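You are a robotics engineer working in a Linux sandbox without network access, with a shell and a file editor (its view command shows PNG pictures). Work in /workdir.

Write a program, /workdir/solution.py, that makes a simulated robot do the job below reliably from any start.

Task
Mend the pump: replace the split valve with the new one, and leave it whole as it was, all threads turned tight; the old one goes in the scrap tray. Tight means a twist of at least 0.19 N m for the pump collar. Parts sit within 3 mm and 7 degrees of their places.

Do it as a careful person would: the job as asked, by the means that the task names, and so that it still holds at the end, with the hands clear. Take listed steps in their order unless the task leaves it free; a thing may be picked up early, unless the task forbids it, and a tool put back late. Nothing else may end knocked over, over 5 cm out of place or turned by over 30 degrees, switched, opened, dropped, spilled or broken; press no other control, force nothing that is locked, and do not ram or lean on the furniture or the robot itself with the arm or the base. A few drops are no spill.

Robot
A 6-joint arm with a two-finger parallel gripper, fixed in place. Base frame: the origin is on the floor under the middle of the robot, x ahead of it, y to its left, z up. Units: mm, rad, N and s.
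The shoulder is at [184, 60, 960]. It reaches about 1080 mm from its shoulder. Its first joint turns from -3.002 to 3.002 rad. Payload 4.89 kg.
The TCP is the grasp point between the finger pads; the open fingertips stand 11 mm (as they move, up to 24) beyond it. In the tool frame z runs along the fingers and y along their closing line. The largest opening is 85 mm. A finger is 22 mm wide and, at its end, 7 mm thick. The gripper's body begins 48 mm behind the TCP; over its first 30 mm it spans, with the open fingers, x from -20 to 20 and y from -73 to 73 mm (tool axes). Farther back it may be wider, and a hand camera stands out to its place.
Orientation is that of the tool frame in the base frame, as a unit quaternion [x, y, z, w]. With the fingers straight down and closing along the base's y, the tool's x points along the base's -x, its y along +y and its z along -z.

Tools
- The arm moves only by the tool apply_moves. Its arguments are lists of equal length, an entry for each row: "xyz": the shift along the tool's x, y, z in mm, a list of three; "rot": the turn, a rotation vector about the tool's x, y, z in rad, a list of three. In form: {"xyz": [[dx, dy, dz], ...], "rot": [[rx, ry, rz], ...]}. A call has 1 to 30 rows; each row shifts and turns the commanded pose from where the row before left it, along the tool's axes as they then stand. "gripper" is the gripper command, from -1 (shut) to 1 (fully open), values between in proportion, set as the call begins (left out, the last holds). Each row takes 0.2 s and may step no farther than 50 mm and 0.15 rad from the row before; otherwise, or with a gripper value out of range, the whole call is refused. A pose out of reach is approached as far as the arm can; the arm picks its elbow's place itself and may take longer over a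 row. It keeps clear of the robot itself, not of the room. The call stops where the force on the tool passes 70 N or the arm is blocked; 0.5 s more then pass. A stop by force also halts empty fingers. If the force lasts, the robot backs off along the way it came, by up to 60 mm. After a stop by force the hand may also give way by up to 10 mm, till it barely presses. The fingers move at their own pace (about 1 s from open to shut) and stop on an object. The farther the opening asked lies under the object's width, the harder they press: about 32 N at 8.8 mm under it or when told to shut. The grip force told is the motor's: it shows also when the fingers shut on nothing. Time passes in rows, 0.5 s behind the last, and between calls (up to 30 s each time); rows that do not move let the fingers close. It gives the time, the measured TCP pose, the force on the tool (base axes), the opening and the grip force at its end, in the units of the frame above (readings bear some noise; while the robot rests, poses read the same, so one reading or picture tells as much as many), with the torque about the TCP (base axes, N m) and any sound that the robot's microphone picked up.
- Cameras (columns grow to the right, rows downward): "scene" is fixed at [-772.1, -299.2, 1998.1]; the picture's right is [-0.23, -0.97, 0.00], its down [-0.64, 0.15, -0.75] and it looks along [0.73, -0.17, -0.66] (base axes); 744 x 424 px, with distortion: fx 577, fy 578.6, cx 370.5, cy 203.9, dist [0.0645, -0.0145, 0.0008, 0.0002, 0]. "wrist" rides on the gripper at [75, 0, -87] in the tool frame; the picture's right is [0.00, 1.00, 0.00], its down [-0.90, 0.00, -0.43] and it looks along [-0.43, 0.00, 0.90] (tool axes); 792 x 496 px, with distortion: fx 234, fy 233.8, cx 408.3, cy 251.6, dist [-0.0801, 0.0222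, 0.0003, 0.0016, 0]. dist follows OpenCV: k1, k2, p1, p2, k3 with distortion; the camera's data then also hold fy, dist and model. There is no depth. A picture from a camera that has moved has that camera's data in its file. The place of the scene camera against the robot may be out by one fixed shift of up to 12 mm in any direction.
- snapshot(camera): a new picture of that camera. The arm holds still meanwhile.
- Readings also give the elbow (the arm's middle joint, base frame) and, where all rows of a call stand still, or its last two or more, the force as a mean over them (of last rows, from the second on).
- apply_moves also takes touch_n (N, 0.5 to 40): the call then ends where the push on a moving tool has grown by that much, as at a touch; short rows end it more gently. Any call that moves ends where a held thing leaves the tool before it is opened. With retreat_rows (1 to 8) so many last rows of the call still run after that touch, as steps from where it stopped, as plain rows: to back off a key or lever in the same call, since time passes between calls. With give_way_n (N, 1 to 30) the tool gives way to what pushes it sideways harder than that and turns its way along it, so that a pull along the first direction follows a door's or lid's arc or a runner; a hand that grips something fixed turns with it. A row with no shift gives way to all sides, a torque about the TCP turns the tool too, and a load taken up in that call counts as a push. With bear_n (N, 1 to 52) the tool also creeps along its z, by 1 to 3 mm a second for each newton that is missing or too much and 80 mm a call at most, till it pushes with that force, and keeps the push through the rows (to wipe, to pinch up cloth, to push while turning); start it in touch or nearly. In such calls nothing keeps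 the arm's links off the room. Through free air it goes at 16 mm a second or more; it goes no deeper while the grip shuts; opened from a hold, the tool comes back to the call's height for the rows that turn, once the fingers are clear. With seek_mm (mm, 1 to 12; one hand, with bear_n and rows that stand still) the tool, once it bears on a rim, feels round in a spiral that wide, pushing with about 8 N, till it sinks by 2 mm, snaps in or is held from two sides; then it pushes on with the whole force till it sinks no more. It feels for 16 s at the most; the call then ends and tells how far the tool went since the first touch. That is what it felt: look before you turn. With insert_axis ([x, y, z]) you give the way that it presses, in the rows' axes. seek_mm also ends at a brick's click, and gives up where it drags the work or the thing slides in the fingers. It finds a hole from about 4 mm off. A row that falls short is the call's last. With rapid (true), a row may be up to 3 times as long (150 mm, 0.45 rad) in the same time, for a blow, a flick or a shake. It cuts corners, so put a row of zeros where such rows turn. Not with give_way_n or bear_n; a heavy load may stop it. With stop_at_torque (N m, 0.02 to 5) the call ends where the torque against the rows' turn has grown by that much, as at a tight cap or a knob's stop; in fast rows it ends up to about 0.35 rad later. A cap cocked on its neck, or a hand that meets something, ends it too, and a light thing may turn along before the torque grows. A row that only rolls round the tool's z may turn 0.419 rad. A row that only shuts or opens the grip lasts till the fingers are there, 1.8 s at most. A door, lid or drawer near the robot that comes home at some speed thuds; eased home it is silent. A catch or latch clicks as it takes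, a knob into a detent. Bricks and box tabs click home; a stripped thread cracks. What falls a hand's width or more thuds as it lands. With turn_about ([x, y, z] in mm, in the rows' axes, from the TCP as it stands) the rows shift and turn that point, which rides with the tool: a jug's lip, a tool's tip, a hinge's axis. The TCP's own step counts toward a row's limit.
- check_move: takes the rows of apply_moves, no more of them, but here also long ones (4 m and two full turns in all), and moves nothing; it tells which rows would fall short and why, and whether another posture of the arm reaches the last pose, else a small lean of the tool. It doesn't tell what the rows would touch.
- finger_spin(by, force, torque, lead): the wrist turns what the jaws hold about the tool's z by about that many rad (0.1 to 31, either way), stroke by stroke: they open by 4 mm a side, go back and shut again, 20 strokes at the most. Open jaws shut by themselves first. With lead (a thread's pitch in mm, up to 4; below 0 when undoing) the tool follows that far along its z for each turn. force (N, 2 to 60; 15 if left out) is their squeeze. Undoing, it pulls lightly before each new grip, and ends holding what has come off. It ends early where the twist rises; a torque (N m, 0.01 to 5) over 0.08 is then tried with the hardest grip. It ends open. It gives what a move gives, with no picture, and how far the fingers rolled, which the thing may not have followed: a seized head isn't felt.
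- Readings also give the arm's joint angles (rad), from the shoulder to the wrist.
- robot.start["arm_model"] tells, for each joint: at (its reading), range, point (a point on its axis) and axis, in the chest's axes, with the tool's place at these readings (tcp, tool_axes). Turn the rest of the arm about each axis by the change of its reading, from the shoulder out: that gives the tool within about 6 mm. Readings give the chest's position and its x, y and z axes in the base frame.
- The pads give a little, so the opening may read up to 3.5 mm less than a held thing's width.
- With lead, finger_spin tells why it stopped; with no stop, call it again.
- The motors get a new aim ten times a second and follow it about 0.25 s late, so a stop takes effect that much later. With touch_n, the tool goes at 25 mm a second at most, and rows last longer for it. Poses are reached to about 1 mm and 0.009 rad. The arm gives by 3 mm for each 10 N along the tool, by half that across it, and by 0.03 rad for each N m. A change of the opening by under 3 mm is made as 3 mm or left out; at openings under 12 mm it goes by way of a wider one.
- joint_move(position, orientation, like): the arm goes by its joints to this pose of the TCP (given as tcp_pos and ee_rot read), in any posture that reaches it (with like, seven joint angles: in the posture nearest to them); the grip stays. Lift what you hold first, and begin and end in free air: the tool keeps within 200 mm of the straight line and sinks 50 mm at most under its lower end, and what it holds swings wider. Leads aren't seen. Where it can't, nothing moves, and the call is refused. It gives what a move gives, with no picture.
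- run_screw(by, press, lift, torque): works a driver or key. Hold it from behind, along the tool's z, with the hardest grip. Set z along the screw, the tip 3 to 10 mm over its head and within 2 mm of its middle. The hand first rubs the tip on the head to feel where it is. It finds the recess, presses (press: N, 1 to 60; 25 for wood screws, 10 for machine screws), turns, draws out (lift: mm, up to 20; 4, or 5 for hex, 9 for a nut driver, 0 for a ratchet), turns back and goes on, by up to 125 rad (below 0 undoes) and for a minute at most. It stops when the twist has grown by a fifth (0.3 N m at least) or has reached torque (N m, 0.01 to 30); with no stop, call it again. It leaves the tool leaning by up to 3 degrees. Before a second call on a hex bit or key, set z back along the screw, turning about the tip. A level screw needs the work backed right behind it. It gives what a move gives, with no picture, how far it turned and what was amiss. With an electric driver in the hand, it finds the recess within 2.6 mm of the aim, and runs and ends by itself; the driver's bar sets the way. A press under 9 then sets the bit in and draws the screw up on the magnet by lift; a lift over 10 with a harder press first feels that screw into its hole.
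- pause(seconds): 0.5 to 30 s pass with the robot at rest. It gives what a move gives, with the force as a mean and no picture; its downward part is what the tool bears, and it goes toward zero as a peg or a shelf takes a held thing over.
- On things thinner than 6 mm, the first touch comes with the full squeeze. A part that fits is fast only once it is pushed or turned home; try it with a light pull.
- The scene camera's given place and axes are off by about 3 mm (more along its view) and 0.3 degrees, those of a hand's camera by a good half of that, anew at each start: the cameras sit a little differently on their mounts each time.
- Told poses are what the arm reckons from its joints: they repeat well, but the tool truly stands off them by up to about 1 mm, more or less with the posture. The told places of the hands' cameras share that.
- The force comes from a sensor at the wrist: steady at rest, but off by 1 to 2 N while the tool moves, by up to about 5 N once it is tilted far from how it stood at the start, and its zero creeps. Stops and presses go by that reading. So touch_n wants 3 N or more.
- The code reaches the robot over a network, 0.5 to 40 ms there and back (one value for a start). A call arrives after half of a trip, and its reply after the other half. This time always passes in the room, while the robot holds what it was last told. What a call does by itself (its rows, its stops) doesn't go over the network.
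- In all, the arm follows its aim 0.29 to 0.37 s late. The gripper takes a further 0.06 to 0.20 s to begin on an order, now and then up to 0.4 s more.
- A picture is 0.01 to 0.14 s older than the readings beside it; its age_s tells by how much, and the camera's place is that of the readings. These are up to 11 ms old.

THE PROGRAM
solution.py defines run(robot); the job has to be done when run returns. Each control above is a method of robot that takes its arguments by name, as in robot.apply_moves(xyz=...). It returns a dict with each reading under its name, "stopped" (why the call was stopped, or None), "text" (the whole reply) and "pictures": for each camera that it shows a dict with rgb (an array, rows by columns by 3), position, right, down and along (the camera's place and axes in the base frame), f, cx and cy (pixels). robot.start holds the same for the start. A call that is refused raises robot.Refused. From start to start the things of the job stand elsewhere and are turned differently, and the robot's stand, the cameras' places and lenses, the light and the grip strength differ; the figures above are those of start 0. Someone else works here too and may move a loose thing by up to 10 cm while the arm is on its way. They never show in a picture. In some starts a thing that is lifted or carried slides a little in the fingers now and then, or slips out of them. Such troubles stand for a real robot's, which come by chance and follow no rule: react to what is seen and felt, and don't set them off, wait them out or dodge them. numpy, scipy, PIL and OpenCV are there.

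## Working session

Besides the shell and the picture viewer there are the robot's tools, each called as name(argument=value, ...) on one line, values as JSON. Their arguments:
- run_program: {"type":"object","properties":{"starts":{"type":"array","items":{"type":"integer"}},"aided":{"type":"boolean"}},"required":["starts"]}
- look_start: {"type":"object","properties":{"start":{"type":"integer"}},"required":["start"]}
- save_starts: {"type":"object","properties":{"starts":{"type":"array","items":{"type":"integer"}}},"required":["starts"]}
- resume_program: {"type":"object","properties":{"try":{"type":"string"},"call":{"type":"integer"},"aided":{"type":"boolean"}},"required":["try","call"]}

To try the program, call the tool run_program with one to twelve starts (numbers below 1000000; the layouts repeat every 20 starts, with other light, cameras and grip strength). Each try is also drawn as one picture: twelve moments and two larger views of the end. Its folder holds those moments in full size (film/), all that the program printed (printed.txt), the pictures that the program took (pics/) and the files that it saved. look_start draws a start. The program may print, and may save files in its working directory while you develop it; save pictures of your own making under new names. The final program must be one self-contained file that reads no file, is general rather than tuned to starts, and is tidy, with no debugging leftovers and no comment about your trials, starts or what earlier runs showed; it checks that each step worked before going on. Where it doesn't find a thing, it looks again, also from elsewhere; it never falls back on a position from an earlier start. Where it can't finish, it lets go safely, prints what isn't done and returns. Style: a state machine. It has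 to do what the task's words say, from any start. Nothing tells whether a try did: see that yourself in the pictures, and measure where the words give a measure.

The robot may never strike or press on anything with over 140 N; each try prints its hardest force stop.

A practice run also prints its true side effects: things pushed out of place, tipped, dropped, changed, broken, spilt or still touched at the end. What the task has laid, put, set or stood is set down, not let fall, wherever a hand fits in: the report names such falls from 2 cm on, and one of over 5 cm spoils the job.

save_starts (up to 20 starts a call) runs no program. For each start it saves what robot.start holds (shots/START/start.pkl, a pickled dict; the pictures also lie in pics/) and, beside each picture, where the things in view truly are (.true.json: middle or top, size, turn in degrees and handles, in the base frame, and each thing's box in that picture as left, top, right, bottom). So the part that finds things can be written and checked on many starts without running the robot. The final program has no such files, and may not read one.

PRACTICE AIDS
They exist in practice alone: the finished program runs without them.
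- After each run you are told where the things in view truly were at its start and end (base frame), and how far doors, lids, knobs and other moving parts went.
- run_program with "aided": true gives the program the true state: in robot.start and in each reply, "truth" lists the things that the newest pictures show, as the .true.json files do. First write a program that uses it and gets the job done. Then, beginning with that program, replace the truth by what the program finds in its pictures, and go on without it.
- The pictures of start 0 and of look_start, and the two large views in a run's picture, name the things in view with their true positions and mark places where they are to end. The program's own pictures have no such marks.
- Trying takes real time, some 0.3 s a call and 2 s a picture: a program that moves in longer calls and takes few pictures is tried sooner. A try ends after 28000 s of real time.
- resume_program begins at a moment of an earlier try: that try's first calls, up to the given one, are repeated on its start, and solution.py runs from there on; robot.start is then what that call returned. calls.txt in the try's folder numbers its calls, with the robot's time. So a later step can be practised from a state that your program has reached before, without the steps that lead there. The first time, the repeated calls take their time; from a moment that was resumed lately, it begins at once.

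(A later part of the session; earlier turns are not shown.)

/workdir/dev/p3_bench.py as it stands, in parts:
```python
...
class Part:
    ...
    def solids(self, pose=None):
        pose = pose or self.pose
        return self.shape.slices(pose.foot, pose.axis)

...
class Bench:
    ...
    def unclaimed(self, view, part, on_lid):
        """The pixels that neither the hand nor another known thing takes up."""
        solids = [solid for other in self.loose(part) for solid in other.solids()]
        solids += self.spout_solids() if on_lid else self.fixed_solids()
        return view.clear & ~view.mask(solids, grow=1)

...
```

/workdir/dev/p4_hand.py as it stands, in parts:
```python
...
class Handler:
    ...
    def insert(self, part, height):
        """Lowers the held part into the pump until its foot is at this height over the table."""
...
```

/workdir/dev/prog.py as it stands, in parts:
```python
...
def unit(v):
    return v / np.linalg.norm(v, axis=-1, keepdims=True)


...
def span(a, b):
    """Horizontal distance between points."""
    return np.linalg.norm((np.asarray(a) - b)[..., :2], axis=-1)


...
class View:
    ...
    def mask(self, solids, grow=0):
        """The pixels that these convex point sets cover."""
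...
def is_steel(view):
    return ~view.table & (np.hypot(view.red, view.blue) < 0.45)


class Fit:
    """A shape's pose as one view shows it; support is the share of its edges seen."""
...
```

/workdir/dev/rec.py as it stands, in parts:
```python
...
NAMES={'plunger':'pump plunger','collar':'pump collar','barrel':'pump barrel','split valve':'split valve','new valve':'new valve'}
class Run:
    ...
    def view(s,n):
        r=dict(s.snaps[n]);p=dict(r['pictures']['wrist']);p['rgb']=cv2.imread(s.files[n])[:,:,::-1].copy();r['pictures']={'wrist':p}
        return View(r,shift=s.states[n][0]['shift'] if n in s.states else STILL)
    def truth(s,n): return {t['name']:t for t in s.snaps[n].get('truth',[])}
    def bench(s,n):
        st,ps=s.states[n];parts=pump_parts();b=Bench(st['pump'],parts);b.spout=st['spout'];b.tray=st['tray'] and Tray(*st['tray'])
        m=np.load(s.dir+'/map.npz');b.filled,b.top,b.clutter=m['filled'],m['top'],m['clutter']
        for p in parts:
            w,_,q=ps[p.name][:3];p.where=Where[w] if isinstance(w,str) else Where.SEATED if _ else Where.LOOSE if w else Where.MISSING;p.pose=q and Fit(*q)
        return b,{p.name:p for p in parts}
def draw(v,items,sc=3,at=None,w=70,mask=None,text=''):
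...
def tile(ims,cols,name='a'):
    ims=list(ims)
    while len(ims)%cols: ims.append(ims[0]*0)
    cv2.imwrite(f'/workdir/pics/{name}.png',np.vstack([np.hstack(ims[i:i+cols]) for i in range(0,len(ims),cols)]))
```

View /workdir/pics/a.png

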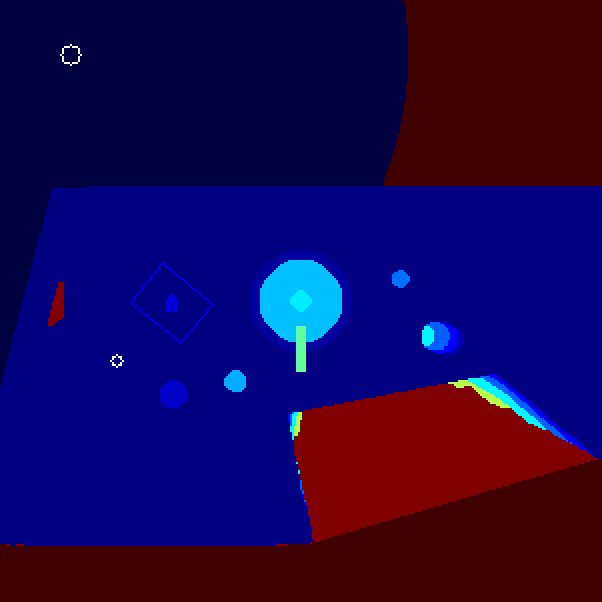

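run_program(starts=[40,45,46,55,58,59,41,42,44,48], aided=true)

```text
start 40: the program ran to its end; ended at 832 s after 377 calls; force stops 0; side effects: none; picture: runs/025_start40/film.png
truly, at the start (base frame, mm): new valve middle [757.0, -648.0, 757.0], turned -104.0 degrees; pump barrel middle [520.0, -645.0, 869.0], turned 180.0 degrees; pump plunger middle [520.0, -645.0, 904.0], turned 180.0 degrees; pump collar middle [520.0, -645.0, 838.0], turned 180.0 degrees; plunger top middle [520.0, -645.0, 939.0], turned 180.0 degrees; spump scrap top [203.0, -638.0, 744.0], turned -164.0 degrees
truly, at the end (base frame, mm): pump barrel middle [520.0, -645.0, 869.0], turned -180.0 degrees; pump plunger middle [520.0, -645.0, 904.0], turned -94.0 degrees; pump collar middle [520.0, -645.0, 838.0], turned -7.0 degrees; plunger top middle [520.0, -645.0, 939.0], turned -94.0 degrees; split valve middle [203.0, -638.0, 754.0], turned -120.0 degrees; spump scrap top [202.0, -638.0, 744.0], turned -164.0 degrees; plunger rest middle [790.0, -715.0, 754.0], turned 180.0 degrees; scrap tray middle [202.0, -638.0, 755.0], turned -164.0 degrees
Trying to take the plunger out: the plunger slipped out of the fingers.
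Trying to unscrew the collar: the collar slipped out of the fingers.
Trying to unscrew the collar: the collar is not where it was.
Trying to put the split valve in the scrap tray: the split valve slipped out of the fingers.
The pump is mended and the split valve is in the scrap tray.
calls 377 clock 832.3

start 45: the program ran to its end; ended at 593 s after 232 calls; force stops 0; side effects: none; picture: runs/025_start45/film.png
truly, at the start (base frame, mm): new valve middle [624.0, -404.0, 757.0], turned 139.0 degrees; pump barrel middle [620.0, -595.0, 869.0], turned 180.0 degrees; pump plunger middle [620.0, -595.0, 904.0], turned 180.0 degrees; pump collar middle [620.0, -595.0, 838.0], turned 180.0 degrees; plunger top middle [620.0, -595.0, 939.0], turned 180.0 degrees; spump scrap top [390.0, -798.0, 744.0], turned 179.0 degrees
truly, at the end (base frame, mm): pump barrel middle [620.0, -595.0, 869.0], turned -180.0 degrees; pump plunger middle [621.0, -595.0, 904.0], turned -179.0 degrees; pump collar middle [620.0, -595.0, 838.0], turned 176.0 degrees; plunger top middle [621.0, -595.0, 939.0], turned -179.0 degrees; split valve middle [390.0, -798.0, 754.0], turned -105.0 degrees; spump scrap top [390.0, -798.0, 744.0], turned 179.0 degrees; plunger rest middle [890.0, -665.0, 754.0], turned 180.0 degrees; sauce pump leaflet middle [827.0, -883.0, 873.0], turned 160.0 degrees; scrap tray middle [390.0, -798.0, 755.0], turned 179.0 degrees
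Trying to put the split valve in the scrap tray: the split valve slipped out of the fingers.
Trying to fit the new valve: the new valve is not where it was.
Trying to fit the new valve: the new valve slipped out of the fingers.
The pump is mended and the split valve is in the scrap tray.
calls 232 clock 592.7

start 46: the program ran to its end; ended at 820 s after 352 calls; force stops 0; side effects: none; picture: runs/025_start46/film.png
truly, at the start (base frame, mm): new valve middle [549.0, 546.0, 757.0], turned -101.0 degrees; pump barrel middle [545.0, 370.0, 869.0], turned -90.0 degrees; pump plunger middle [545.0, 370.0, 904.0], turned -90.0 degrees; pump collar middle [545.0, 370.0, 838.0], turned -90.0 degrees; plunger top middle [545.0, 370.0, 939.0], turned -90.0 degrees; spump scrap top [650.0, 30.0, 744.0], turned -59.0 degrees; scrap tray middle [650.0, 30.0, 755.0], turned -59.0 degrees
truly, at the end (base frame, mm): pump barrel middle [545.0, 370.0, 869.0], turned 165.0 degrees; pump plunger middle [545.0, 370.0, 904.0], turned -90.0 degrees; pump collar middle [545.0, 370.0, 838.0], turned -76.0 degrees; plunger top middle [545.0, 370.0, 939.0], turned -90.0 degrees; split valve middle [649.0, 30.0, 754.0], turned -165.0 degrees; spump scrap top [650.0, 30.0, 744.0], turned -59.0 degrees; plunger rest middle [615.0, 640.0, 754.0], turned -90.0 degrees
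Trying to lift the barrel off: the barrel slipped out of the fingers.
Trying to put the split valve in the scrap tray: the split valve slipped out of the fingers.
Trying to fit the new valve: the new valve is not where it was.
Trying to put the collar back: the collar has slid in the fingers.
Trying to put the collar back: the collar slipped out of the fingers.
Trying to put the collar back: the collar has slid in the fingers.
Trying to put the collar back: the collar has slid in the fingers.
The pump is mended and the split valve is in the scrap tray.
calls 352 clock 819.9

start 55: the program ran to its end; ended at 988 s after 415 calls; force stops 0; side effects: none; picture: runs/025_start55/film.png
truly, at the start (base frame, mm): new valve middle [661.0, -323.0, 757.0], turned -137.0 degrees; pump barrel middle [520.0, -495.0, 869.0], turned 180.0 degrees; pump plunger middle [520.0, -495.0, 904.0], turned 180.0 degrees; pump collar middle [520.0, -495.0, 838.0], turned 180.0 degrees; plunger top middle [520.0, -495.0, 939.0], turned 180.0 degrees; spump scrap top [262.0, -500.0, 744.0], turned 141.0 degrees
truly, at the end (base frame, mm): pump barrel middle [520.0, -495.0, 869.0], turned -157.0 degrees; pump plunger middle [520.0, -495.0, 904.0], turned -180.0 degrees; pump collar middle [520.0, -495.0, 838.0], turned 69.0 degrees; plunger top middle [520.0, -495.0, 939.0], turned -180.0 degrees; split valve middle [261.0, -501.0, 754.0], turned 15.0 degrees; spump scrap top [262.0, -500.0, 744.0], turned 141.0 degrees; scrap tray middle [262.0, -500.0, 755.0], turned 141.0 degrees; plunger rest middle [790.0, -565.0, 754.0], turned 180.0 degrees; sauce pump leaflet middle [719.0, -771.0, 873.0], turned -169.0 degrees
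Trying to lift the barrel off: the barrel slipped out of the fingers.
Trying to put the split valve in the scrap tray: the split valve slipped out of the fingers.
Trying to put the split valve in the scrap tray: something is in the way of the split valve.
Trying to put the split valve in the scrap tray: the split valve is not where it was.
Trying to put the collar back: the collar slipped out of the fingers.
Trying to put the collar back: the collar is not where it was.
The pump is mended and the split valve is in the scrap tray.
calls 415 clock 987.6

start 58: the program ran to its end; ended at 1313 s after 524 calls; force stops 0; side effects: none; picture: runs/025_start58/film.png
truly, at the start (base frame, mm): new valve middle [511.0, -476.0, 757.0], turned -1.0 degrees; pump barrel middle [520.0, -595.0, 869.0], turned 180.0 degrees; pump plunger middle [520.0, -595.0, 904.0], turned 180.0 degrees; pump collar middle [520.0, -595.0, 838.0], turned 180.0 degrees; plunger top middle [520.0, -595.0, 939.0], turned 180.0 degrees; spump scrap top [304.0, -665.0, 744.0], turned 150.0 degrees
truly, at the end (base frame, mm): pump barrel middle [520.0, -595.0, 869.0], turned 103.0 degrees; pump plunger middle [520.0, -595.0, 904.0], turned -180.0 degrees; pump collar middle [520.0, -595.0, 838.0], turned -175.0 degrees; plunger top middle [520.0, -595.0, 939.0], turned -180.0 degrees; split valve middle [197.0, -556.0, 754.0], turned -1.0 degrees; spump scrap top [219.0, -512.0, 744.0], turned -91.0 degrees; plunger rest middle [790.0, -665.0, 754.0], turned 180.0 degrees; scrap tray middle [219.0, -512.0, 755.0], turned -91.0 degrees
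Trying to put the split valve in the scrap tray: the split valve slipped out of the fingers.
Trying to put the barrel back: the barrel slipped out of the fingers.
Trying to put the barrel back: the barrel is not where it was.
Trying to put the barrel back: something is in the hand's way.
Trying to put the barrel back: the barrel slipped out of the fingers.
Trying to put the barrel back: something is in the way of the barrel.
Trying to put the collar back: the collar slipped out of the fingers.
The pump is mended and the split valve is in the scrap tray.
calls 524 clock 1312.7

start 59: the program ran to its end; ended at 667 s after 301 calls; force stops 0; side effects: none; picture: runs/025_start59/film.png
truly, at the start (base frame, mm): new valve middle [799.0, -466.0, 757.0], turned -161.0 degrees; pump barrel middle [570.0, -495.0, 869.0], turned 180.0 degrees; pump plunger middle [570.0, -495.0, 904.0], turned 180.0 degrees; pump collar middle [570.0, -495.0, 838.0], turned 180.0 degrees; plunger top middle [570.0, -495.0, 939.0], turned 180.0 degrees; spump scrap top [313.0, -447.0, 744.0], turned 162.0 degrees; scrap tray middle [313.0, -447.0, 755.0], turned 162.0 degrees
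truly, at the end (base frame, mm): pump barrel middle [283.0, -623.0, 757.0], turned -80.0 degrees; pump plunger middle [439.0, -655.0, 773.0], turned 165.0 degrees; pump collar middle [319.0, -691.0, 749.0], turned 161.0 degrees; plunger top middle [439.0, -655.0, 808.0], turned 165.0 degrees; split valve middle [311.0, -447.0, 761.0], turned 165.0 degrees; spump scrap top [313.0, -447.0, 744.0], turned 162.0 degrees; scrap tray middle [313.0, -447.0, 755.0], turned 162.0 degrees
Trying to fit the new valve: the new valve slipped out of the fingers.
Trying to put the barrel back: the barrel slipped out of the fingers.
Trying to put the barrel back: the barrel is not where it was.
Trying to put the barrel back: the barrel is not where it was.
Trying to put the barrel back: the barrel is not where it was.
Trying to put the barrel back: the barrel is not where it was.
Trying to put the barrel back: the barrel is not where it was.
Trying to put the barrel back: the barrel is not where it was.
Trying to put the barrel back: the barrel is not where it was.
Trying to put the barrel back: the barrel is not where it was.
Not done: put the barrel back; put the collar back; tighten the collar; put the plunger back; check the finished work.
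calls 301 clock 666.8

start 41: the program ran to its end; ended at 677 s after 293 calls; force stops 0; side effects: spump worn was dropped, not set down; picture: runs/025_start41/film.png
truly, at the start (base frame, mm): new valve middle [632.0, -470.0, 757.0], turned -155.0 degrees; pump barrel middle [570.0, -595.0, 869.0], turned 180.0 degrees; pump plunger middle [570.0, -595.0, 904.0], turned 180.0 degrees; pump collar middle [570.0, -595.0, 838.0], turned 180.0 degrees; plunger top middle [570.0, -595.0, 939.0], turned 180.0 degrees; spump scrap top [399.0, -704.0, 744.0], turned -171.0 degrees
truly, at the end (base frame, mm): pump barrel middle [570.0, -594.0, 869.0], turned -180.0 degrees; pump plunger middle [570.0, -594.0, 904.0], turned 166.0 degrees; pump collar middle [570.0, -595.0, 838.0], turned -77.0 degrees; plunger top middle [570.0, -594.0, 939.0], turned 166.0 degrees; split valve middle [399.0, -703.0, 754.0], turned 120.0 degrees; spump scrap top [399.0, -704.0, 744.0], turned -171.0 degrees; scrap tray middle [399.0, -704.0, 755.0], turned -171.0 degrees; plunger rest middle [840.0, -665.0, 754.0], turned 180.0 degrees; sauce pump leaflet middle [772.0, -882.0, 873.0], turned 177.0 degrees
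Trying to take the plunger out: the plunger slipped out of the fingers.
Trying to unscrew the collar: the collar slipped out of the fingers.
Trying to put the split valve in the scrap tray: the split valve slipped out of the fingers.
Trying to put the split valve in the scrap tray: the split valve slipped out of the fingers.
Trying to fit the new valve: the new valve is not where it was.
The pump is mended and the split valve is in the scrap tray.
calls 293 clock 677.0

start 42: the program ran to its end; ended at 511 s after 175 calls; force stops 0; side effects: none; picture: runs/025_start42/film.png
truly, at the start (base frame, mm): new valve middle [671.0, -433.0, 757.0], turned 38.0 degrees; pump barrel middle [570.0, -495.0, 869.0], turned 180.0 degrees; pump plunger middle [570.0, -495.0, 904.0], turned 180.0 degrees; pump collar middle [570.0, -495.0, 838.0], turned 180.0 degrees; plunger top middle [570.0, -495.0, 939.0], turned 180.0 degrees; spump scrap top [395.0, -472.0, 744.0], turned -179.0 degrees
truly, at the end (base frame, mm): new valve middle [671.0, -433.0, 757.0], turned 38.0 degrees; pump barrel middle [570.0, -497.0, 869.0], turned -179.0 degrees; pump plunger middle [437.0, -655.0, 773.0], turned 165.0 degrees; pump collar middle [566.0, -500.0, 894.0], turned -33.0 degrees; plunger top middle [437.0, -655.0, 808.0], turned 165.0 degrees; split valve middle [570.0, -495.0, 842.0], turned -179.0 degrees; spump scrap top [395.0, -472.0, 744.0], turned -179.0 degrees; scrap tray middle [395.0, -472.0, 755.0], turned -179.0 degrees; plunger rest middle [840.0, -565.0, 754.0], turned -180.0 degrees; sauce pump leaflet middle [855.0, -748.0, 873.0], turned -174.0 degrees
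Trying to unscrew the collar: the collar slipped out of the fingers.
Trying to unscrew the collar: the collar is not where it was.
Trying to unscrew the collar: the collar is not where it was.
Trying to unscrew the collar: the collar is not where it was.
Trying to unscrew the collar: the collar is not where it was.
Trying to unscrew the collar: something is in the way of the collar.
Trying to unscrew the collar: the collar is not where it was.
Trying to unscrew the collar: the collar is not where it was.
Trying to unscrew the collar: the collar is not where it was.
Not done: unscrew the collar; lift the barrel off; put the split valve in the scrap tray; fit the new valve; put the barrel back; put the collar back; tighten the collar; put the plunger back; check the finished work.
calls 175 clock 511.1

start 44: the program ran to its end; ended at 997 s after 280 calls; force stops 0; side effects: spump barrel on the floor; picture: runs/025_start44/film.png
truly, at the start (base frame, mm): new valve middle [610.0, -703.0, 757.0], turned 109.0 degrees; pump barrel middle [520.0, -595.0, 869.0], turned 180.0 degrees; pump plunger middle [520.0, -595.0, 904.0], turned 180.0 degrees; pump collar middle [520.0, -595.0, 838.0], turned 180.0 degrees; plunger top middle [520.0, -595.0, 939.0], turned 180.0 degrees; spump scrap top [318.0, -680.0, 744.0], turned -172.0 degrees
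truly, at the end (base frame, mm): new valve middle [610.0, -703.0, 757.0], turned 109.0 degrees; pump barrel middle [482.0, -133.0, 17.0], turned 158.0 degrees; pump plunger middle [153.0, -735.0, 773.0], turned 150.0 degrees; pump collar middle [321.0, -526.0, 749.0], turned 169.0 degrees; plunger top middle [153.0, -735.0, 808.0], turned 150.0 degrees; spump scrap top [318.0, -680.0, 744.0], turned -172.0 degrees
Trying to lift the barrel off: the barrel slipped out of the fingers.
Trying to lift the barrel off: the barrel is not in sight.
Trying to lift the barrel off: the barrel is not in sight.
Trying to lift the barrel off: the barrel is not in sight.
Trying to lift the barrel off: the barrel is not in sight.
Trying to lift the barrel off: the barrel is not in sight.
Trying to lift the barrel off: the barrel is not in sight.
Trying to lift the barrel off: the barrel is not in sight.
Trying to lift the barrel off: the barrel is not in sight.
Not done: lift the barrel off; put the split valve in the scrap tray; fit the new valve; put the barrel back; put the collar back; tighten the collar; put the plunger back; check the finished work.
calls 280 clock 996.9

start 48: the program ran to its end; ended at 635 s after 343 calls; force stops 0; side effects: spump valve on the floor; picture: runs/025_start48/film.png
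truly, at the start (base frame, mm): new valve middle [770.0, -453.0, 757.0], turned 24.0 degrees; pump barrel middle [520.0, -495.0, 869.0], turned 180.0 degrees; pump plunger middle [520.0, -495.0, 904.0], turned 180.0 degrees; pump collar middle [520.0, -495.0, 838.0], turned 180.0 degrees; plunger top middle [520.0, -495.0, 939.0], turned 180.0 degrees; spump scrap top [222.0, -586.0, 744.0], turned -160.0 degrees; scrap tray middle [222.0, -586.0, 755.0], turned -160.0 degrees
truly, at the end (base frame, mm): pump barrel middle [336.0, -483.0, 772.0], turned 171.0 degrees; pump plunger middle [404.0, -667.0, 773.0], turned 165.0 degrees; pump collar middle [293.0, -728.0, 749.0], turned 164.0 degrees; plunger top middle [404.0, -667.0, 808.0], turned 165.0 degrees; split valve middle [222.0, -586.0, 761.0], turned 150.0 degrees; spump scrap top [222.0, -586.0, 744.0], turned -160.0 degrees; sauce pump leaflet middle [882.0, -761.0, 873.0], turned 172.0 degrees; plunger rest middle [790.0, -565.0, 754.0], turned 180.0 degrees
Trying to lift the barrel off: the barrel slipped out of the fingers.
Trying to fit the new valve: the new valve slipped out of the fingers.
Trying to fit the new valve: the new valve is not in sight.
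Trying to fit the new valve: the new valve is not in sight.
Trying to fit the new valve: the new valve is not in sight.
Trying to fit the new valve: the new valve is not in sight.
Trying to fit the new valve: the new valve is not in sight.
Trying to fit the new valve: the new valve is not in sight.
Trying to fit the new valve: the new valve is not in sight.
Trying to fit the new valve: the new valve is not in sight.
Not done: fit the new valve; put the barrel back; put the collar back; tighten the collar; put the plunger back; check the finished work.
calls 343 clock 634.7
```

```bash
cd /workdir/dev; grep -E '^(M|V (rearr|tray))' ../runs/025_start58/log.txt | cut -c1-120; echo; grep -A200 "barrel slipped" ../runs/025_start59/log.txt | grep -E '^(V|M)' | awk '{k=$3} {if(k!=p)n=0; p=k; if(n++<1)print}' | cut -c1-150 | head -12; echo;  grep -B6 -A200 "M DROP" ../runs/025_start42/log.txt | awk '{k=$3} {if(k!=p)n=0; p=k; if(n++<1 || !/^V/)print}' | cut -c1-150 | head -32; echo; grep -E '^M' ../runs/025_start41/log.txt
```

```text
V tray (301.8 -667.0 737.2) [304.0, -665.0, 744.0]
M DROP split valve (430.6 -634.6 909.5)
M SCRAP_VALVE @73 the split valve slipped out of the fingers
V tray (303.1 -664.3 739.7) [304.0, -665.0, 744.0]
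V tray (303.3 -664.5 739.7) [304.0, -665.0, 744.0]
M BARREL_ON @140 the barrel slipped out of the fingers
V rearrange 9.2 0.0 lying 2.5s
M BARREL_ON @186 the barrel is not where it was
V rearrange 49.8 0.5 lying 2.3s
V rearr push (312 -588 775) (372 -623 775) 0.4s
V rearrange 65.6 0.0 lying 1.5s
M BARREL_ON @222 something is in the hand's way
V rearrange 67.6 -0.65 lying 1.5s
V rearr push (436 -665 775) (401 -604 775) 0.4s
V rearrange 8.2 0.1 lying 2.0s
M DROP barrel (292.7 -579.8 817.3)
M BARREL_ON @257 the barrel slipped out of the fingers
V rearrange 49.2 0.78 upright 2.5s
M BARREL_ON @299 something is in the way of the barrel
V rearrange 53.6 0.0 lying 2.5s
V rearr push (304 -623 775) (339 -562 775) 0.4s
V rearrange 53.6 0.0 lying 2.4s
V rearr push (304 -623 775) (339 -562 775) 0.4s
V rearrange 7.3 0.0 lying 2.5s
V rearrange 1.7 -0.61 upright 1.8s
M DROP collar (459.4 -719.8 947.6)
M COLLAR_ON @463 the collar slipped out of the fingers
V tray None [219.0, -512.0, 744.0]
V tray (218.0 -510.2 739.7) [219.0, -512.0, 744.0]

M BARREL_ON @185 the barrel slipped out of the fingers
V search @189 barrel NO (631.9 -697.9 759.4) ax(-0.24 0.97 -0.07) sc1.19 su0.61 col1.00 err(341.2 -43.9 -0.0) truetilt 94 5.2s
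V search @192 barrel OK (310.9 -689.4 759.4) ax(-0.23 0.97 -0.07) sc1.23 su0.62 col0.57 err(20.5 -35.3 -0.0) truetilt 94 3.4s
V search @195 barrel OK (310.3 -684.9 759.4) ax(-0.19 0.98 -0.07) sc1.32 su0.69 col0.46 err(21.2 -30.6 -0.0) truetilt 94 1.2s
V rearrange 2.1 -0.61 upright 1.9s
V confirm @198 barrel NO (309.4 -682.1 759.4) ax(-0.10 0.99 -0.07) sc0.68 su0.39 col0.87 err(23.2 -27.4 -0.0) truetilt 94 0.2s
V search @203 barrel OK (309.2 -686.0 759.4) ax(-0.14 0.99 -0.07) sc1.41 su0.72 col0.46 err(21.8 -31.4 -0.0) truetilt 94 1.5s
V search @206 barrel OK (309.2 -685.1 759.4) ax(-0.19 0.98 -0.07) sc1.32 su0.69 col0.47 err(20.0 -30.8 -0.0) truetilt 94 1.3s
V rearrange 7.5 0.1 lying 1.9s
V confirm @209 barrel OK (310.0 -687.2 759.4) ax(-0.13 0.99 -0.07) sc1.14 su0.67 col0.47 err(22.7 -32.6 -0.0) truetilt 94 0.2s
V confirm @212 barrel NO (311.0 -683.3 759.4) ax(-0.14 0.99 -0.07) sc0.99 su0.59 col0.55 err(23.6 -28.7 -0.0) truetilt 94 0.2s
V search @217 barrel OK (309.6 -685.7 759.4) ax(-0.15 0.99 -0.07) sc1.43 su0.72 col0.46 err(21.8 -31.2 -0.0) truetilt 94 1.5s

 41 t138 finge 0 {'force': 30, 'by': -12, 'lead': -2.0} (569.6 -494.7 860.2) j-2.56 F(0 0 0) Tz-0.02 op64.8 0.1 fingers rolled: -12.008 strokes: 6
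 42 t185 finge 0 {'force': 30, 'by': -12, 'lead': -2.0} (570.0 -494.4 868.5) j-2.55 F(0 -0 0) Tz-0.01 op52.1 42.2 fingers rolled: -9.425 strokes: 4 st
 43 t189 apply 16 {'touch_n': 20} (570.3 -494.7 940.7) j-2.55 F(1 0 0) Tz0.00 op52.1 42.7
 44 t190 apply 2  (570.3 -494.7 946.5) j-2.55 F(1 0 -0) Tz0.02 op52.1 42.3
 45 t191 apply 2  (570.3 -494.7 946.5) j-2.55 F(1 -0 -1) Tz0.02 op52.1 41.6
 46 t193 apply 4 {'gripper': 0.6} (539.9 -519.3 946.4) j-2.23 F(1 0 0) Tz0.02 op68.9 0.1
M DROP collar (539.9 -519.3 946.4)
 47 t195 apply 1 {'gripper': -1.0} (539.6 -519.1 946.3) j-2.23 F(1 0 0) Tz0.00 op0.0 34.6
 48 t196 apply 1 {'gripper': 0.53} (539.6 -519.1 946.3) j-2.23 F(0 0 1) Tz0.01 op64.8 0.0
M COLLAR_OFF @48 the collar slipped out of the fingers
 49 t199 apply 10 {'touch_n': 15} (539.6 -518.9 989.8) j-2.23 F(0 0 0) Tz-0.02 op64.8 0.1
S COLLAR_OFF
 50 t204 apply 20  (539.1 -520.4 989.7) j-0.01 F(0 -0 0) Tz0.00 op64.8 0.1
 51 t205 apply 3  (539.3 -520.4 935.3) j0.00 F(0 0 0) Tz0.01 op64.8 0.0
V search @52 collar OK (596.6 -532.3 850.2) ax(-0.26 0.97 0.00) sc1.64 su0.85 col1.00 err(28.1 -24.1 -42.8) truetilt 42 3.6s
 53 t211 apply 7  (594.4 -523.4 936.0) j0.60 F(0 0 0) Tz0.00 op64.8 0.0
V search @54 collar NO (562.2 -516.1 850.2) ax(0.53 -0.85 0.00) sc0.99 su0.69 col0.99 err(1.2 -25.1 -42.8) truetilt 42 2.2s
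 55 t214 apply 3  (596.1 -489.2 936.1) j0.60 F(0 -0 0) Tz-0.01 op64.8 0.1
V search @56 collar NO (561.5 -480.7 862.2) ax(0.46 -0.89 0.00) sc0.70 su0.46 col0.92 err(-0.2 9.8 -30.8) truetilt 42 2.2s
 57 t218 apply 3  (595.6 -489.1 999.4) j0.60 F(0 0 -0) Tz-0.02 op64.8 0.1
 58 t221 apply 8  (450.4 -424.5 998.8) j0.00 F(1 0 0) Tz0.01 op64.8 0.0
V search @59 collar OK (592.6 -524.8 850.2) ax(0.94 -0.35 0.00) sc1.67 su0.78 col0.92 err(35.5 -29.1 -42.8) truetilt 42 2.9s
 60 t227 apply 12  (601.6 -528.4 998.4) j-1.20 F(0 0 0) Tz0.00 op64.8 0.0
 61 t228 apply 3  (601.4 -528.2 935.9) j-1.20 F(1 0 0) Tz0.01 op64.8 0.0
V search @62 collar NO (597.2 -492.3 850.2) ax(0.44 -0.90 0.00) sc1.40 su0.50 col0.54 err(35.4 -1.9 -42.8) truetilt 42 1.4s
 63 t234 apply 16  (561.7 -500.5 936.0) j0.60 F(1 0 -0) Tz0.00 op64.8 0.0
V search @64 collar OK (556.4 -520.2 862.2) ax(0.54 0.84 0.00) sc1.59 su0.81 col1.00 err(-4.4 -13.2 -30.8) truetilt 42 1.7s
 65 t238 apply 7  (561.7 -511.9 936.3) j0.00 F(1 0 1) Tz0.02 op64.8 0.1
V confirm @66 collar NO (554.5 -519.8 862.2) ax(0.60 0.80 0.00) sc0.00 su0.00 col0.93 err(-5.8 -13.2 -30.8) truetilt 42 0.1s
 67 t244 apply 7  (587.6 -524.6 935.9) j0.60 F(0 1 -0) Tz0.00 op64.8 0.1
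V search @68 collar OK (568.6 -517.6 855.2) ax(0.00 0.00 -1.00) sc1.07 su0.69 col0.99 err(2.6 -18.6 -47.3) truetilt 42 1.9s
V rearrange 7.8 -0.78 lying 1.0s

M DROP plunger (420.5 -570.9 1001.1)
M PLUNGER_OUT @26 the plunger slipped out of the fingers
M DROP collar (468.0 -586.1 946.9)
M COLLAR_OFF @81 the collar slipped out of the fingers
M SCRAP_VALVE @131 the split valve slipped out of the fingers
M DROP split valve (410.2 -699.4 909.6)
M SCRAP_VALVE @151 the split valve slipped out of the fingers
M VALVE_IN @185 the new valve is not where it was
```

```bash
cd /workdir/dev; cat > t5.py <<'EOF'
from rec import *
ims=[]
for run,name,ns in (('025_start59','barrel',(189,195,198,209)),('025_start42','collar',(52,54,59,64)),('025_start58','barrel',(145,184,200,219)),('025_start58','barrel',(240,265,297,320))):
  R=Run(run)
  for n in ns:
    n=min((k for k in R.states if NAMES[name] in R.truth(k)),key=lambda k:abs(k-n))
    t=R.truth(n)[NAMES[name]]; v=R.view(n)
    ims.append(draw(v,[],sc=1.,at=t['centre'],w=130,text=f'{run[-2:]} {n}'))
tile(ims,4)
EOF
python3 t5.py; grep -A100 'barrel slipped' ../runs/025_start58/log.txt | grep -E 'stopped' | cut -c1-150 | head; python3 - <<'EOF'
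import sys; sys.path.insert(0,'/workdir/dev')
from rec import *
R=Run('025_start58'); last=None
for n in sorted(R.snaps):
    t=R.truth(n).get('spump scrap')
    if t and t['top']!=last: last=t['top']; print(n,last)
EOF
```

```text
 299 t748 apply 13 {'touch_n': 6} (342.6 -589.5 794.8) j-0.64 F(-2 0 -1) Tz-0.03 op52.4 0.0 stopped in row 9: touch
3 [304.0, -665.0, 744.0]
144 [302.0, -669.0, 744.0]
345 [305.0, -664.0, 744.0]
384 [340.0, -600.0, 744.0]
400 [215.0, -541.0, 768.0]
405 [215.0, -539.0, 744.0]
420 [215.0, -568.0, 835.0]
424 [219.0, -512.0, 744.0]
```

View /workdir/pics/a.png

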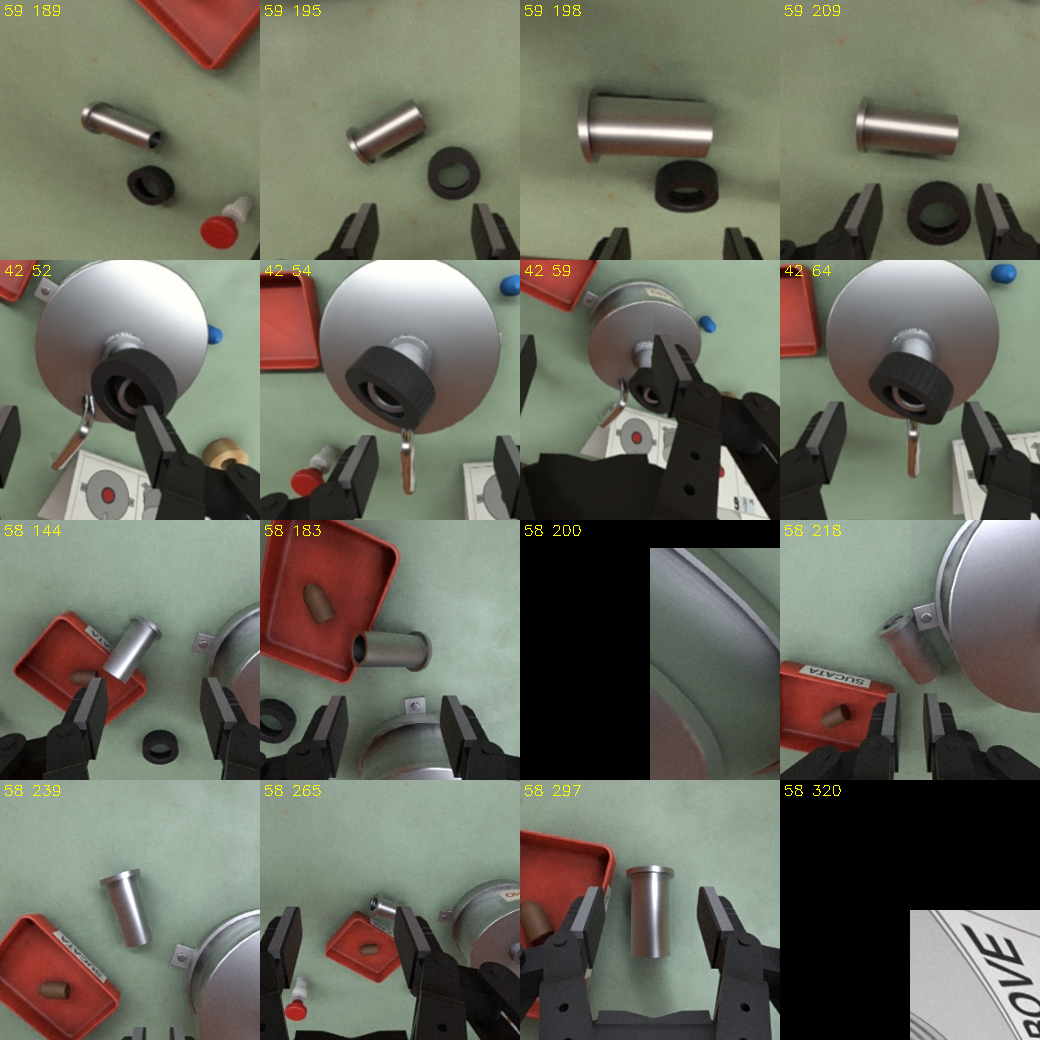

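```bash
cd /workdir/dev; awk '/^ 34[0-9] /{p=1} /^ 43[0-9] /{p=0} p' ../runs/025_start58/log.txt | grep -E '^(V|M)|gripper.: -1|stopped' | awk '{k=$3} {if(k!=p)n=0; p=k; if(n++<1 || !/^V/)print}' | cut -c1-160 | head -30; cat > t5.py <<'EOF'
from rec import *
ims=[]
R=Run('025_start58')
for n in [k for k in sorted(R.states) if 375<k<426][:12]:
    b,P=R.bench(n); p=P['barrel']; v=R.view(n)
    ims.append(draw(v,[(p.shape,p.pose)] if p.known else [],sc=.4,text=f'{n}'))
tile(ims,4)
EOF
python3 t5.py
```

```text
V search @345 barrel NO (317.8 -638.0 763.5) ax(-0.81 0.58 -0.07) sc1.20 su0.68 col0.02 err(-35.2 -36.4 4.1) truetilt 94 5.3s
V search @348 barrel OK (922.7 -765.1 759.5) ax(0.99 -0.14 -0.07) sc1.16 su0.74 col0.78 err(627.3 -186.7 0.1) truetilt 94 2.2s
V search @351 barrel NO (913.4 -778.8 759.5) ax(0.99 0.07 -0.07) sc0.84 su0.47 col1.00 err(618.3 -193.5 0.1) truetilt 94 0.9s
V search @353 barrel NO (1004.1 -774.5 759.5) ax(-1.00 -0.02 -0.07) sc0.78 su0.45 col1.00 err(645.2 -192.0 0.1) truetilt 94 0.9s
V search @357 barrel NO (355.5 -608.4 759.5) ax(-0.96 0.28 -0.07) sc1.21 su0.58 col0.58 err(-2.1 -16.6 0.1) truetilt 94 2.6s
V search @360 barrel NO (512.4 -637.4 856.5) ax(0.18 0.98 -0.07) sc0.78 su0.46 col1.00 err(191.0 -23.0 97.1) truetilt 94 2.5s
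V search @363 barrel NO (284.8 -697.4 759.5) ax(-0.84 0.53 -0.07) sc1.50 su0.57 col0.01 err(-69.2 -97.5 0.1) truetilt 94 3.5s
V search @365 barrel NO (927.4 -736.7 759.5) ax(-0.47 -0.88 -0.07) sc1.70 su0.81 col0.87 err(585.5 -181.9 0.1) truetilt 94 6.5s
V search @367 barrel NO (853.1 -704.5 759.5) ax(-0.81 0.58 -0.07) sc1.30 su0.66 col0.63 err(500.0 -103.0 0.1) truetilt 94 6.4s
V search @369 barrel OK (357.5 -599.3 759.5) ax(-0.93 0.36 -0.07) sc1.34 su0.70 col0.84 err(0.7 -4.7 0.1) truetilt 94 2.5s
V search @372 barrel OK (296.1 -573.3 759.5) ax(0.94 -0.33 -0.07) sc1.68 su0.87 col0.79 err(-0.8 -0.7 0.1) truetilt 94 1.3s
V rearrange 53.6 0.0 lying 2.4s
V rearr push (304 -623 775) (339 -562 775) 0.4s
 373 t953 apply 1 {'gripper': -1.0} (327.5 -587.5 880.1) j-1.21 F(-0 -0 0) Tz0.01 op0.0 22.0
V search @384 barrel OK (330.6 -505.5 759.5) ax(0.74 -0.67 -0.07) sc1.38 su0.75 col0.62 err(-3.7 -2.9 0.1) truetilt 94 1.5s
V search @387 barrel OK (328.4 -509.4 759.5) ax(0.75 -0.65 -0.07) sc1.25 su0.74 col0.65 err(-5.5 -6.3 0.1) truetilt 94 1.3s
V rearrange 7.3 0.0 lying 2.5s
V confirm @391 barrel OK (333.9 -504.4 759.5) ax(0.76 -0.65 -0.07) sc1.89 su0.93 col0.81 err(0.2 -1.1 0.1) truetilt 94 0.2s
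V confirm @394 barrel OK (333.8 -504.2 759.5) ax(0.76 -0.64 -0.07) sc1.84 su0.89 col0.83 err(0.2 -0.8 0.1) truetilt 94 0.2s
 395 t1013 apply 1 {'gripper': -1.0} (361.4 -530.7 768.8) j2.59 F(-2 -4 3) Tz-0.59 op33.2 26.7
V grip @400 barrel was (-38.2 -0.0 9.3) d (-2.2 0.0 -1.4) dtilt (-0.2) prior err(1.7 2.5 0.1) truetilt 96 now err(1.7 0.2 0.4) truetilt 96
 402 t1028 apply 18 {'touch_n': 4.0} (152.2 -571.5 768.7) j-0.08 F(1 -0 0) Tz0.01 op32.0 27.4 stopped in row 13: touch
V confirm @405 barrel OK (150.8 -611.2 759.6) ax(0.00 1.00 -0.08) sc1.43 su0.84 col0.78 err(-0.2 -0.3 0.1) truetilt 94 0.3s
V confirm @408 barrel OK (150.6 -610.5 759.6) ax(0.01 1.00 -0.08) sc1.31 su0.74 col0.76 err(-0.2 0.4 0.1) truetilt 94 0.2s
V rearrange 1.7 -0.61 upright 1.8s
V confirm @411 barrel OK (151.1 -610.2 759.6) ax(-0.00 1.00 -0.08) sc1.78 su0.90 col0.62 err(0.0 0.7 0.1) truetilt 94 0.2s
V confirm @413 barrel OK (151.5 -611.3 759.6) ax(-0.00 1.00 -0.08) sc1.82 su0.87 col0.66 err(0.4 -0.4 0.1) truetilt 94 0.3s
 415 t1050 apply 1 {'gripper': -1.0} (151.1 -566.2 769.4) j-0.09 F(-1 1 6) Tz0.11 op32.0 27.1
V grip @420 barrel was (-31.2 0.0 34.0) d (0.0 0.0 0.0) dtilt (0.0) prior err(1.2 -0.5 1.8) truetilt 0 now err(1.2 -0.5 1.8) truetilt 0
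 421 t1063 apply 17 {'touch_n': 4.0} (152.3 -592.2 785.9) j-0.02 F(-1 -1 0) Tz-0.08 op32.0 26.7 stopped in row 12: touch
```

View /workdir/pics/a.png

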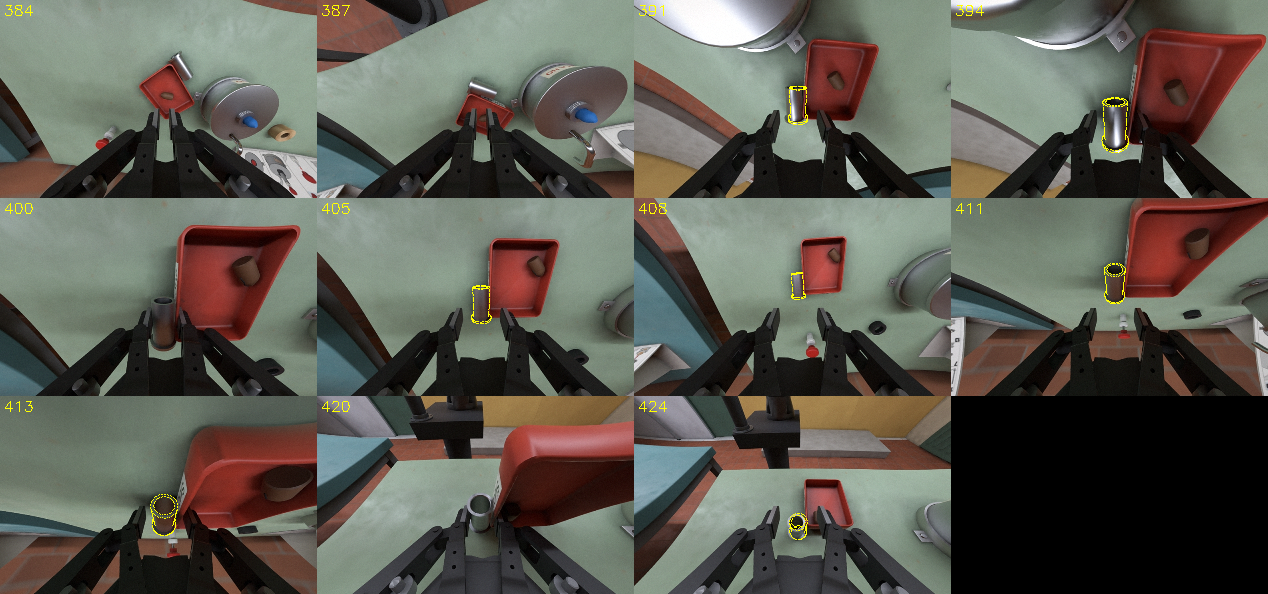

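```bash
cd /workdir/dev; cat > t7.py <<'EOF'
from rec import *
import re
from multiprocessing import Pool
def job(d):
    out=[]
    try: R=Run(d.split('/')[-1])
    except Exception: return out
    for l in open(d+'/log.txt'):
        m=re.match(r'V (confirm|search) @(\d+) (barrel|collar) OK \((.*?)\) ax\((.*?)\) sc(\S+) su(\S+) col(\S+) ?(err\((.*?)\))?',l)
        if not m: continue
        n=int(m[2])
        if n not in R.states: continue
        f=Fit(np.array(m[4].split(),float),unit(np.array(m[5].split(),float)))
        good=m[10] is None and m[1]=='confirm' or m[10] and np.linalg.norm(np.array(m[10].split(),float))<8
        if not good: continue
        b,P=R.bench(n); p=P[m[3]]
        if span(f.foot,b.pump)<6: continue
        v=R.view(n); u=b.unclaimed(v,p,f.foot[2]>800)
        ins=v.mask(p.solids(f))&u
        out.append((m[3],d[-12:],n,[round(float((is_steel(v)&(v.light>t))[ins].mean()),2) for t in (-9,-1.2,-1.0,-0.8)]))
    return out
ds=sorted(glob.glob('/workdir/runs/02[0-5]_start*'))
with Pool(6) as p: res=sum(p.map(job,ds),[])
for nm in ('barrel','collar'):
    a=np.array([r[3] for r in res if r[0]==nm]); print(nm,len(a)); print(np.nanpercentile(a,[0,1,5,25,50,75,95,100],axis=0).T)
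print(sorted([r for r in res if r[0]=='barrel'],key=lambda r:r[3][2])[:10])
EOF
OMP_NUM_THREADS=1 python3 t7.py
```

```text
barrel 389
[[0.26   0.3722 0.52   0.64   0.71   0.82   1.     1.    ]
 [0.2    0.2487 0.28   0.39   0.46   0.75   0.9965 1.    ]
 [0.11   0.1987 0.25   0.37   0.44   0.73   0.98   1.    ]
 [0.02   0.1174 0.14   0.2975 0.4    0.62   0.95   0.98  ]]
collar 342
[[0.42   0.51   0.69   0.77   0.94   0.99   1.     1.    ]
 [0.     0.0141 0.0705 0.2325 0.39   0.6    0.69   0.8   ]
 [0.     0.     0.0105 0.09   0.165  0.2    0.439  0.66  ]
 [0.     0.     0.     0.01   0.03   0.04   0.1795 0.56  ]]
[('barrel', '/024_start40', 126, [0.45, 0.24, 0.11, 0.02]), ('barrel', '/024_start40', 159, [0.46, 0.28, 0.15, 0.07]), ('barrel', '/024_start40', 142, [0.49, 0.29, 0.17, 0.05]), ('barrel', '/024_start40', 117, [0.27, 0.2, 0.19, 0.14]), ('barrel', '/024_start40', 106, [0.32, 0.28, 0.2, 0.1]), ('barrel', '/020_start21', 267, [0.52, 0.27, 0.23, 0.12]), ('barrel', '021_start103', 110, [0.55, 0.31, 0.23, 0.14]), ('barrel', '021_start104', 115, [0.51, 0.25, 0.23, 0.12]), ('barrel', '/024_start47', 160, [0.38, 0.23, 0.23, 0.17]), ('barrel', '021_start100', 113, [0.53, 0.29, 0.24, 0.15])]/workdir/dev/t7.py:20: RuntimeWarning: Mean of empty slice.
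  out.append((m[3],d[-12:],n,[round(float((is_steel(v)&(v.light>t))[ins].mean()),2) for t in (-9,-1.2,-1.0,-0.8)]))
numpy/_core/_methods.py:144: RuntimeWarning: invalid value encountered in scalar divide
  ret = ret.dtype.type(ret / rcount)
```

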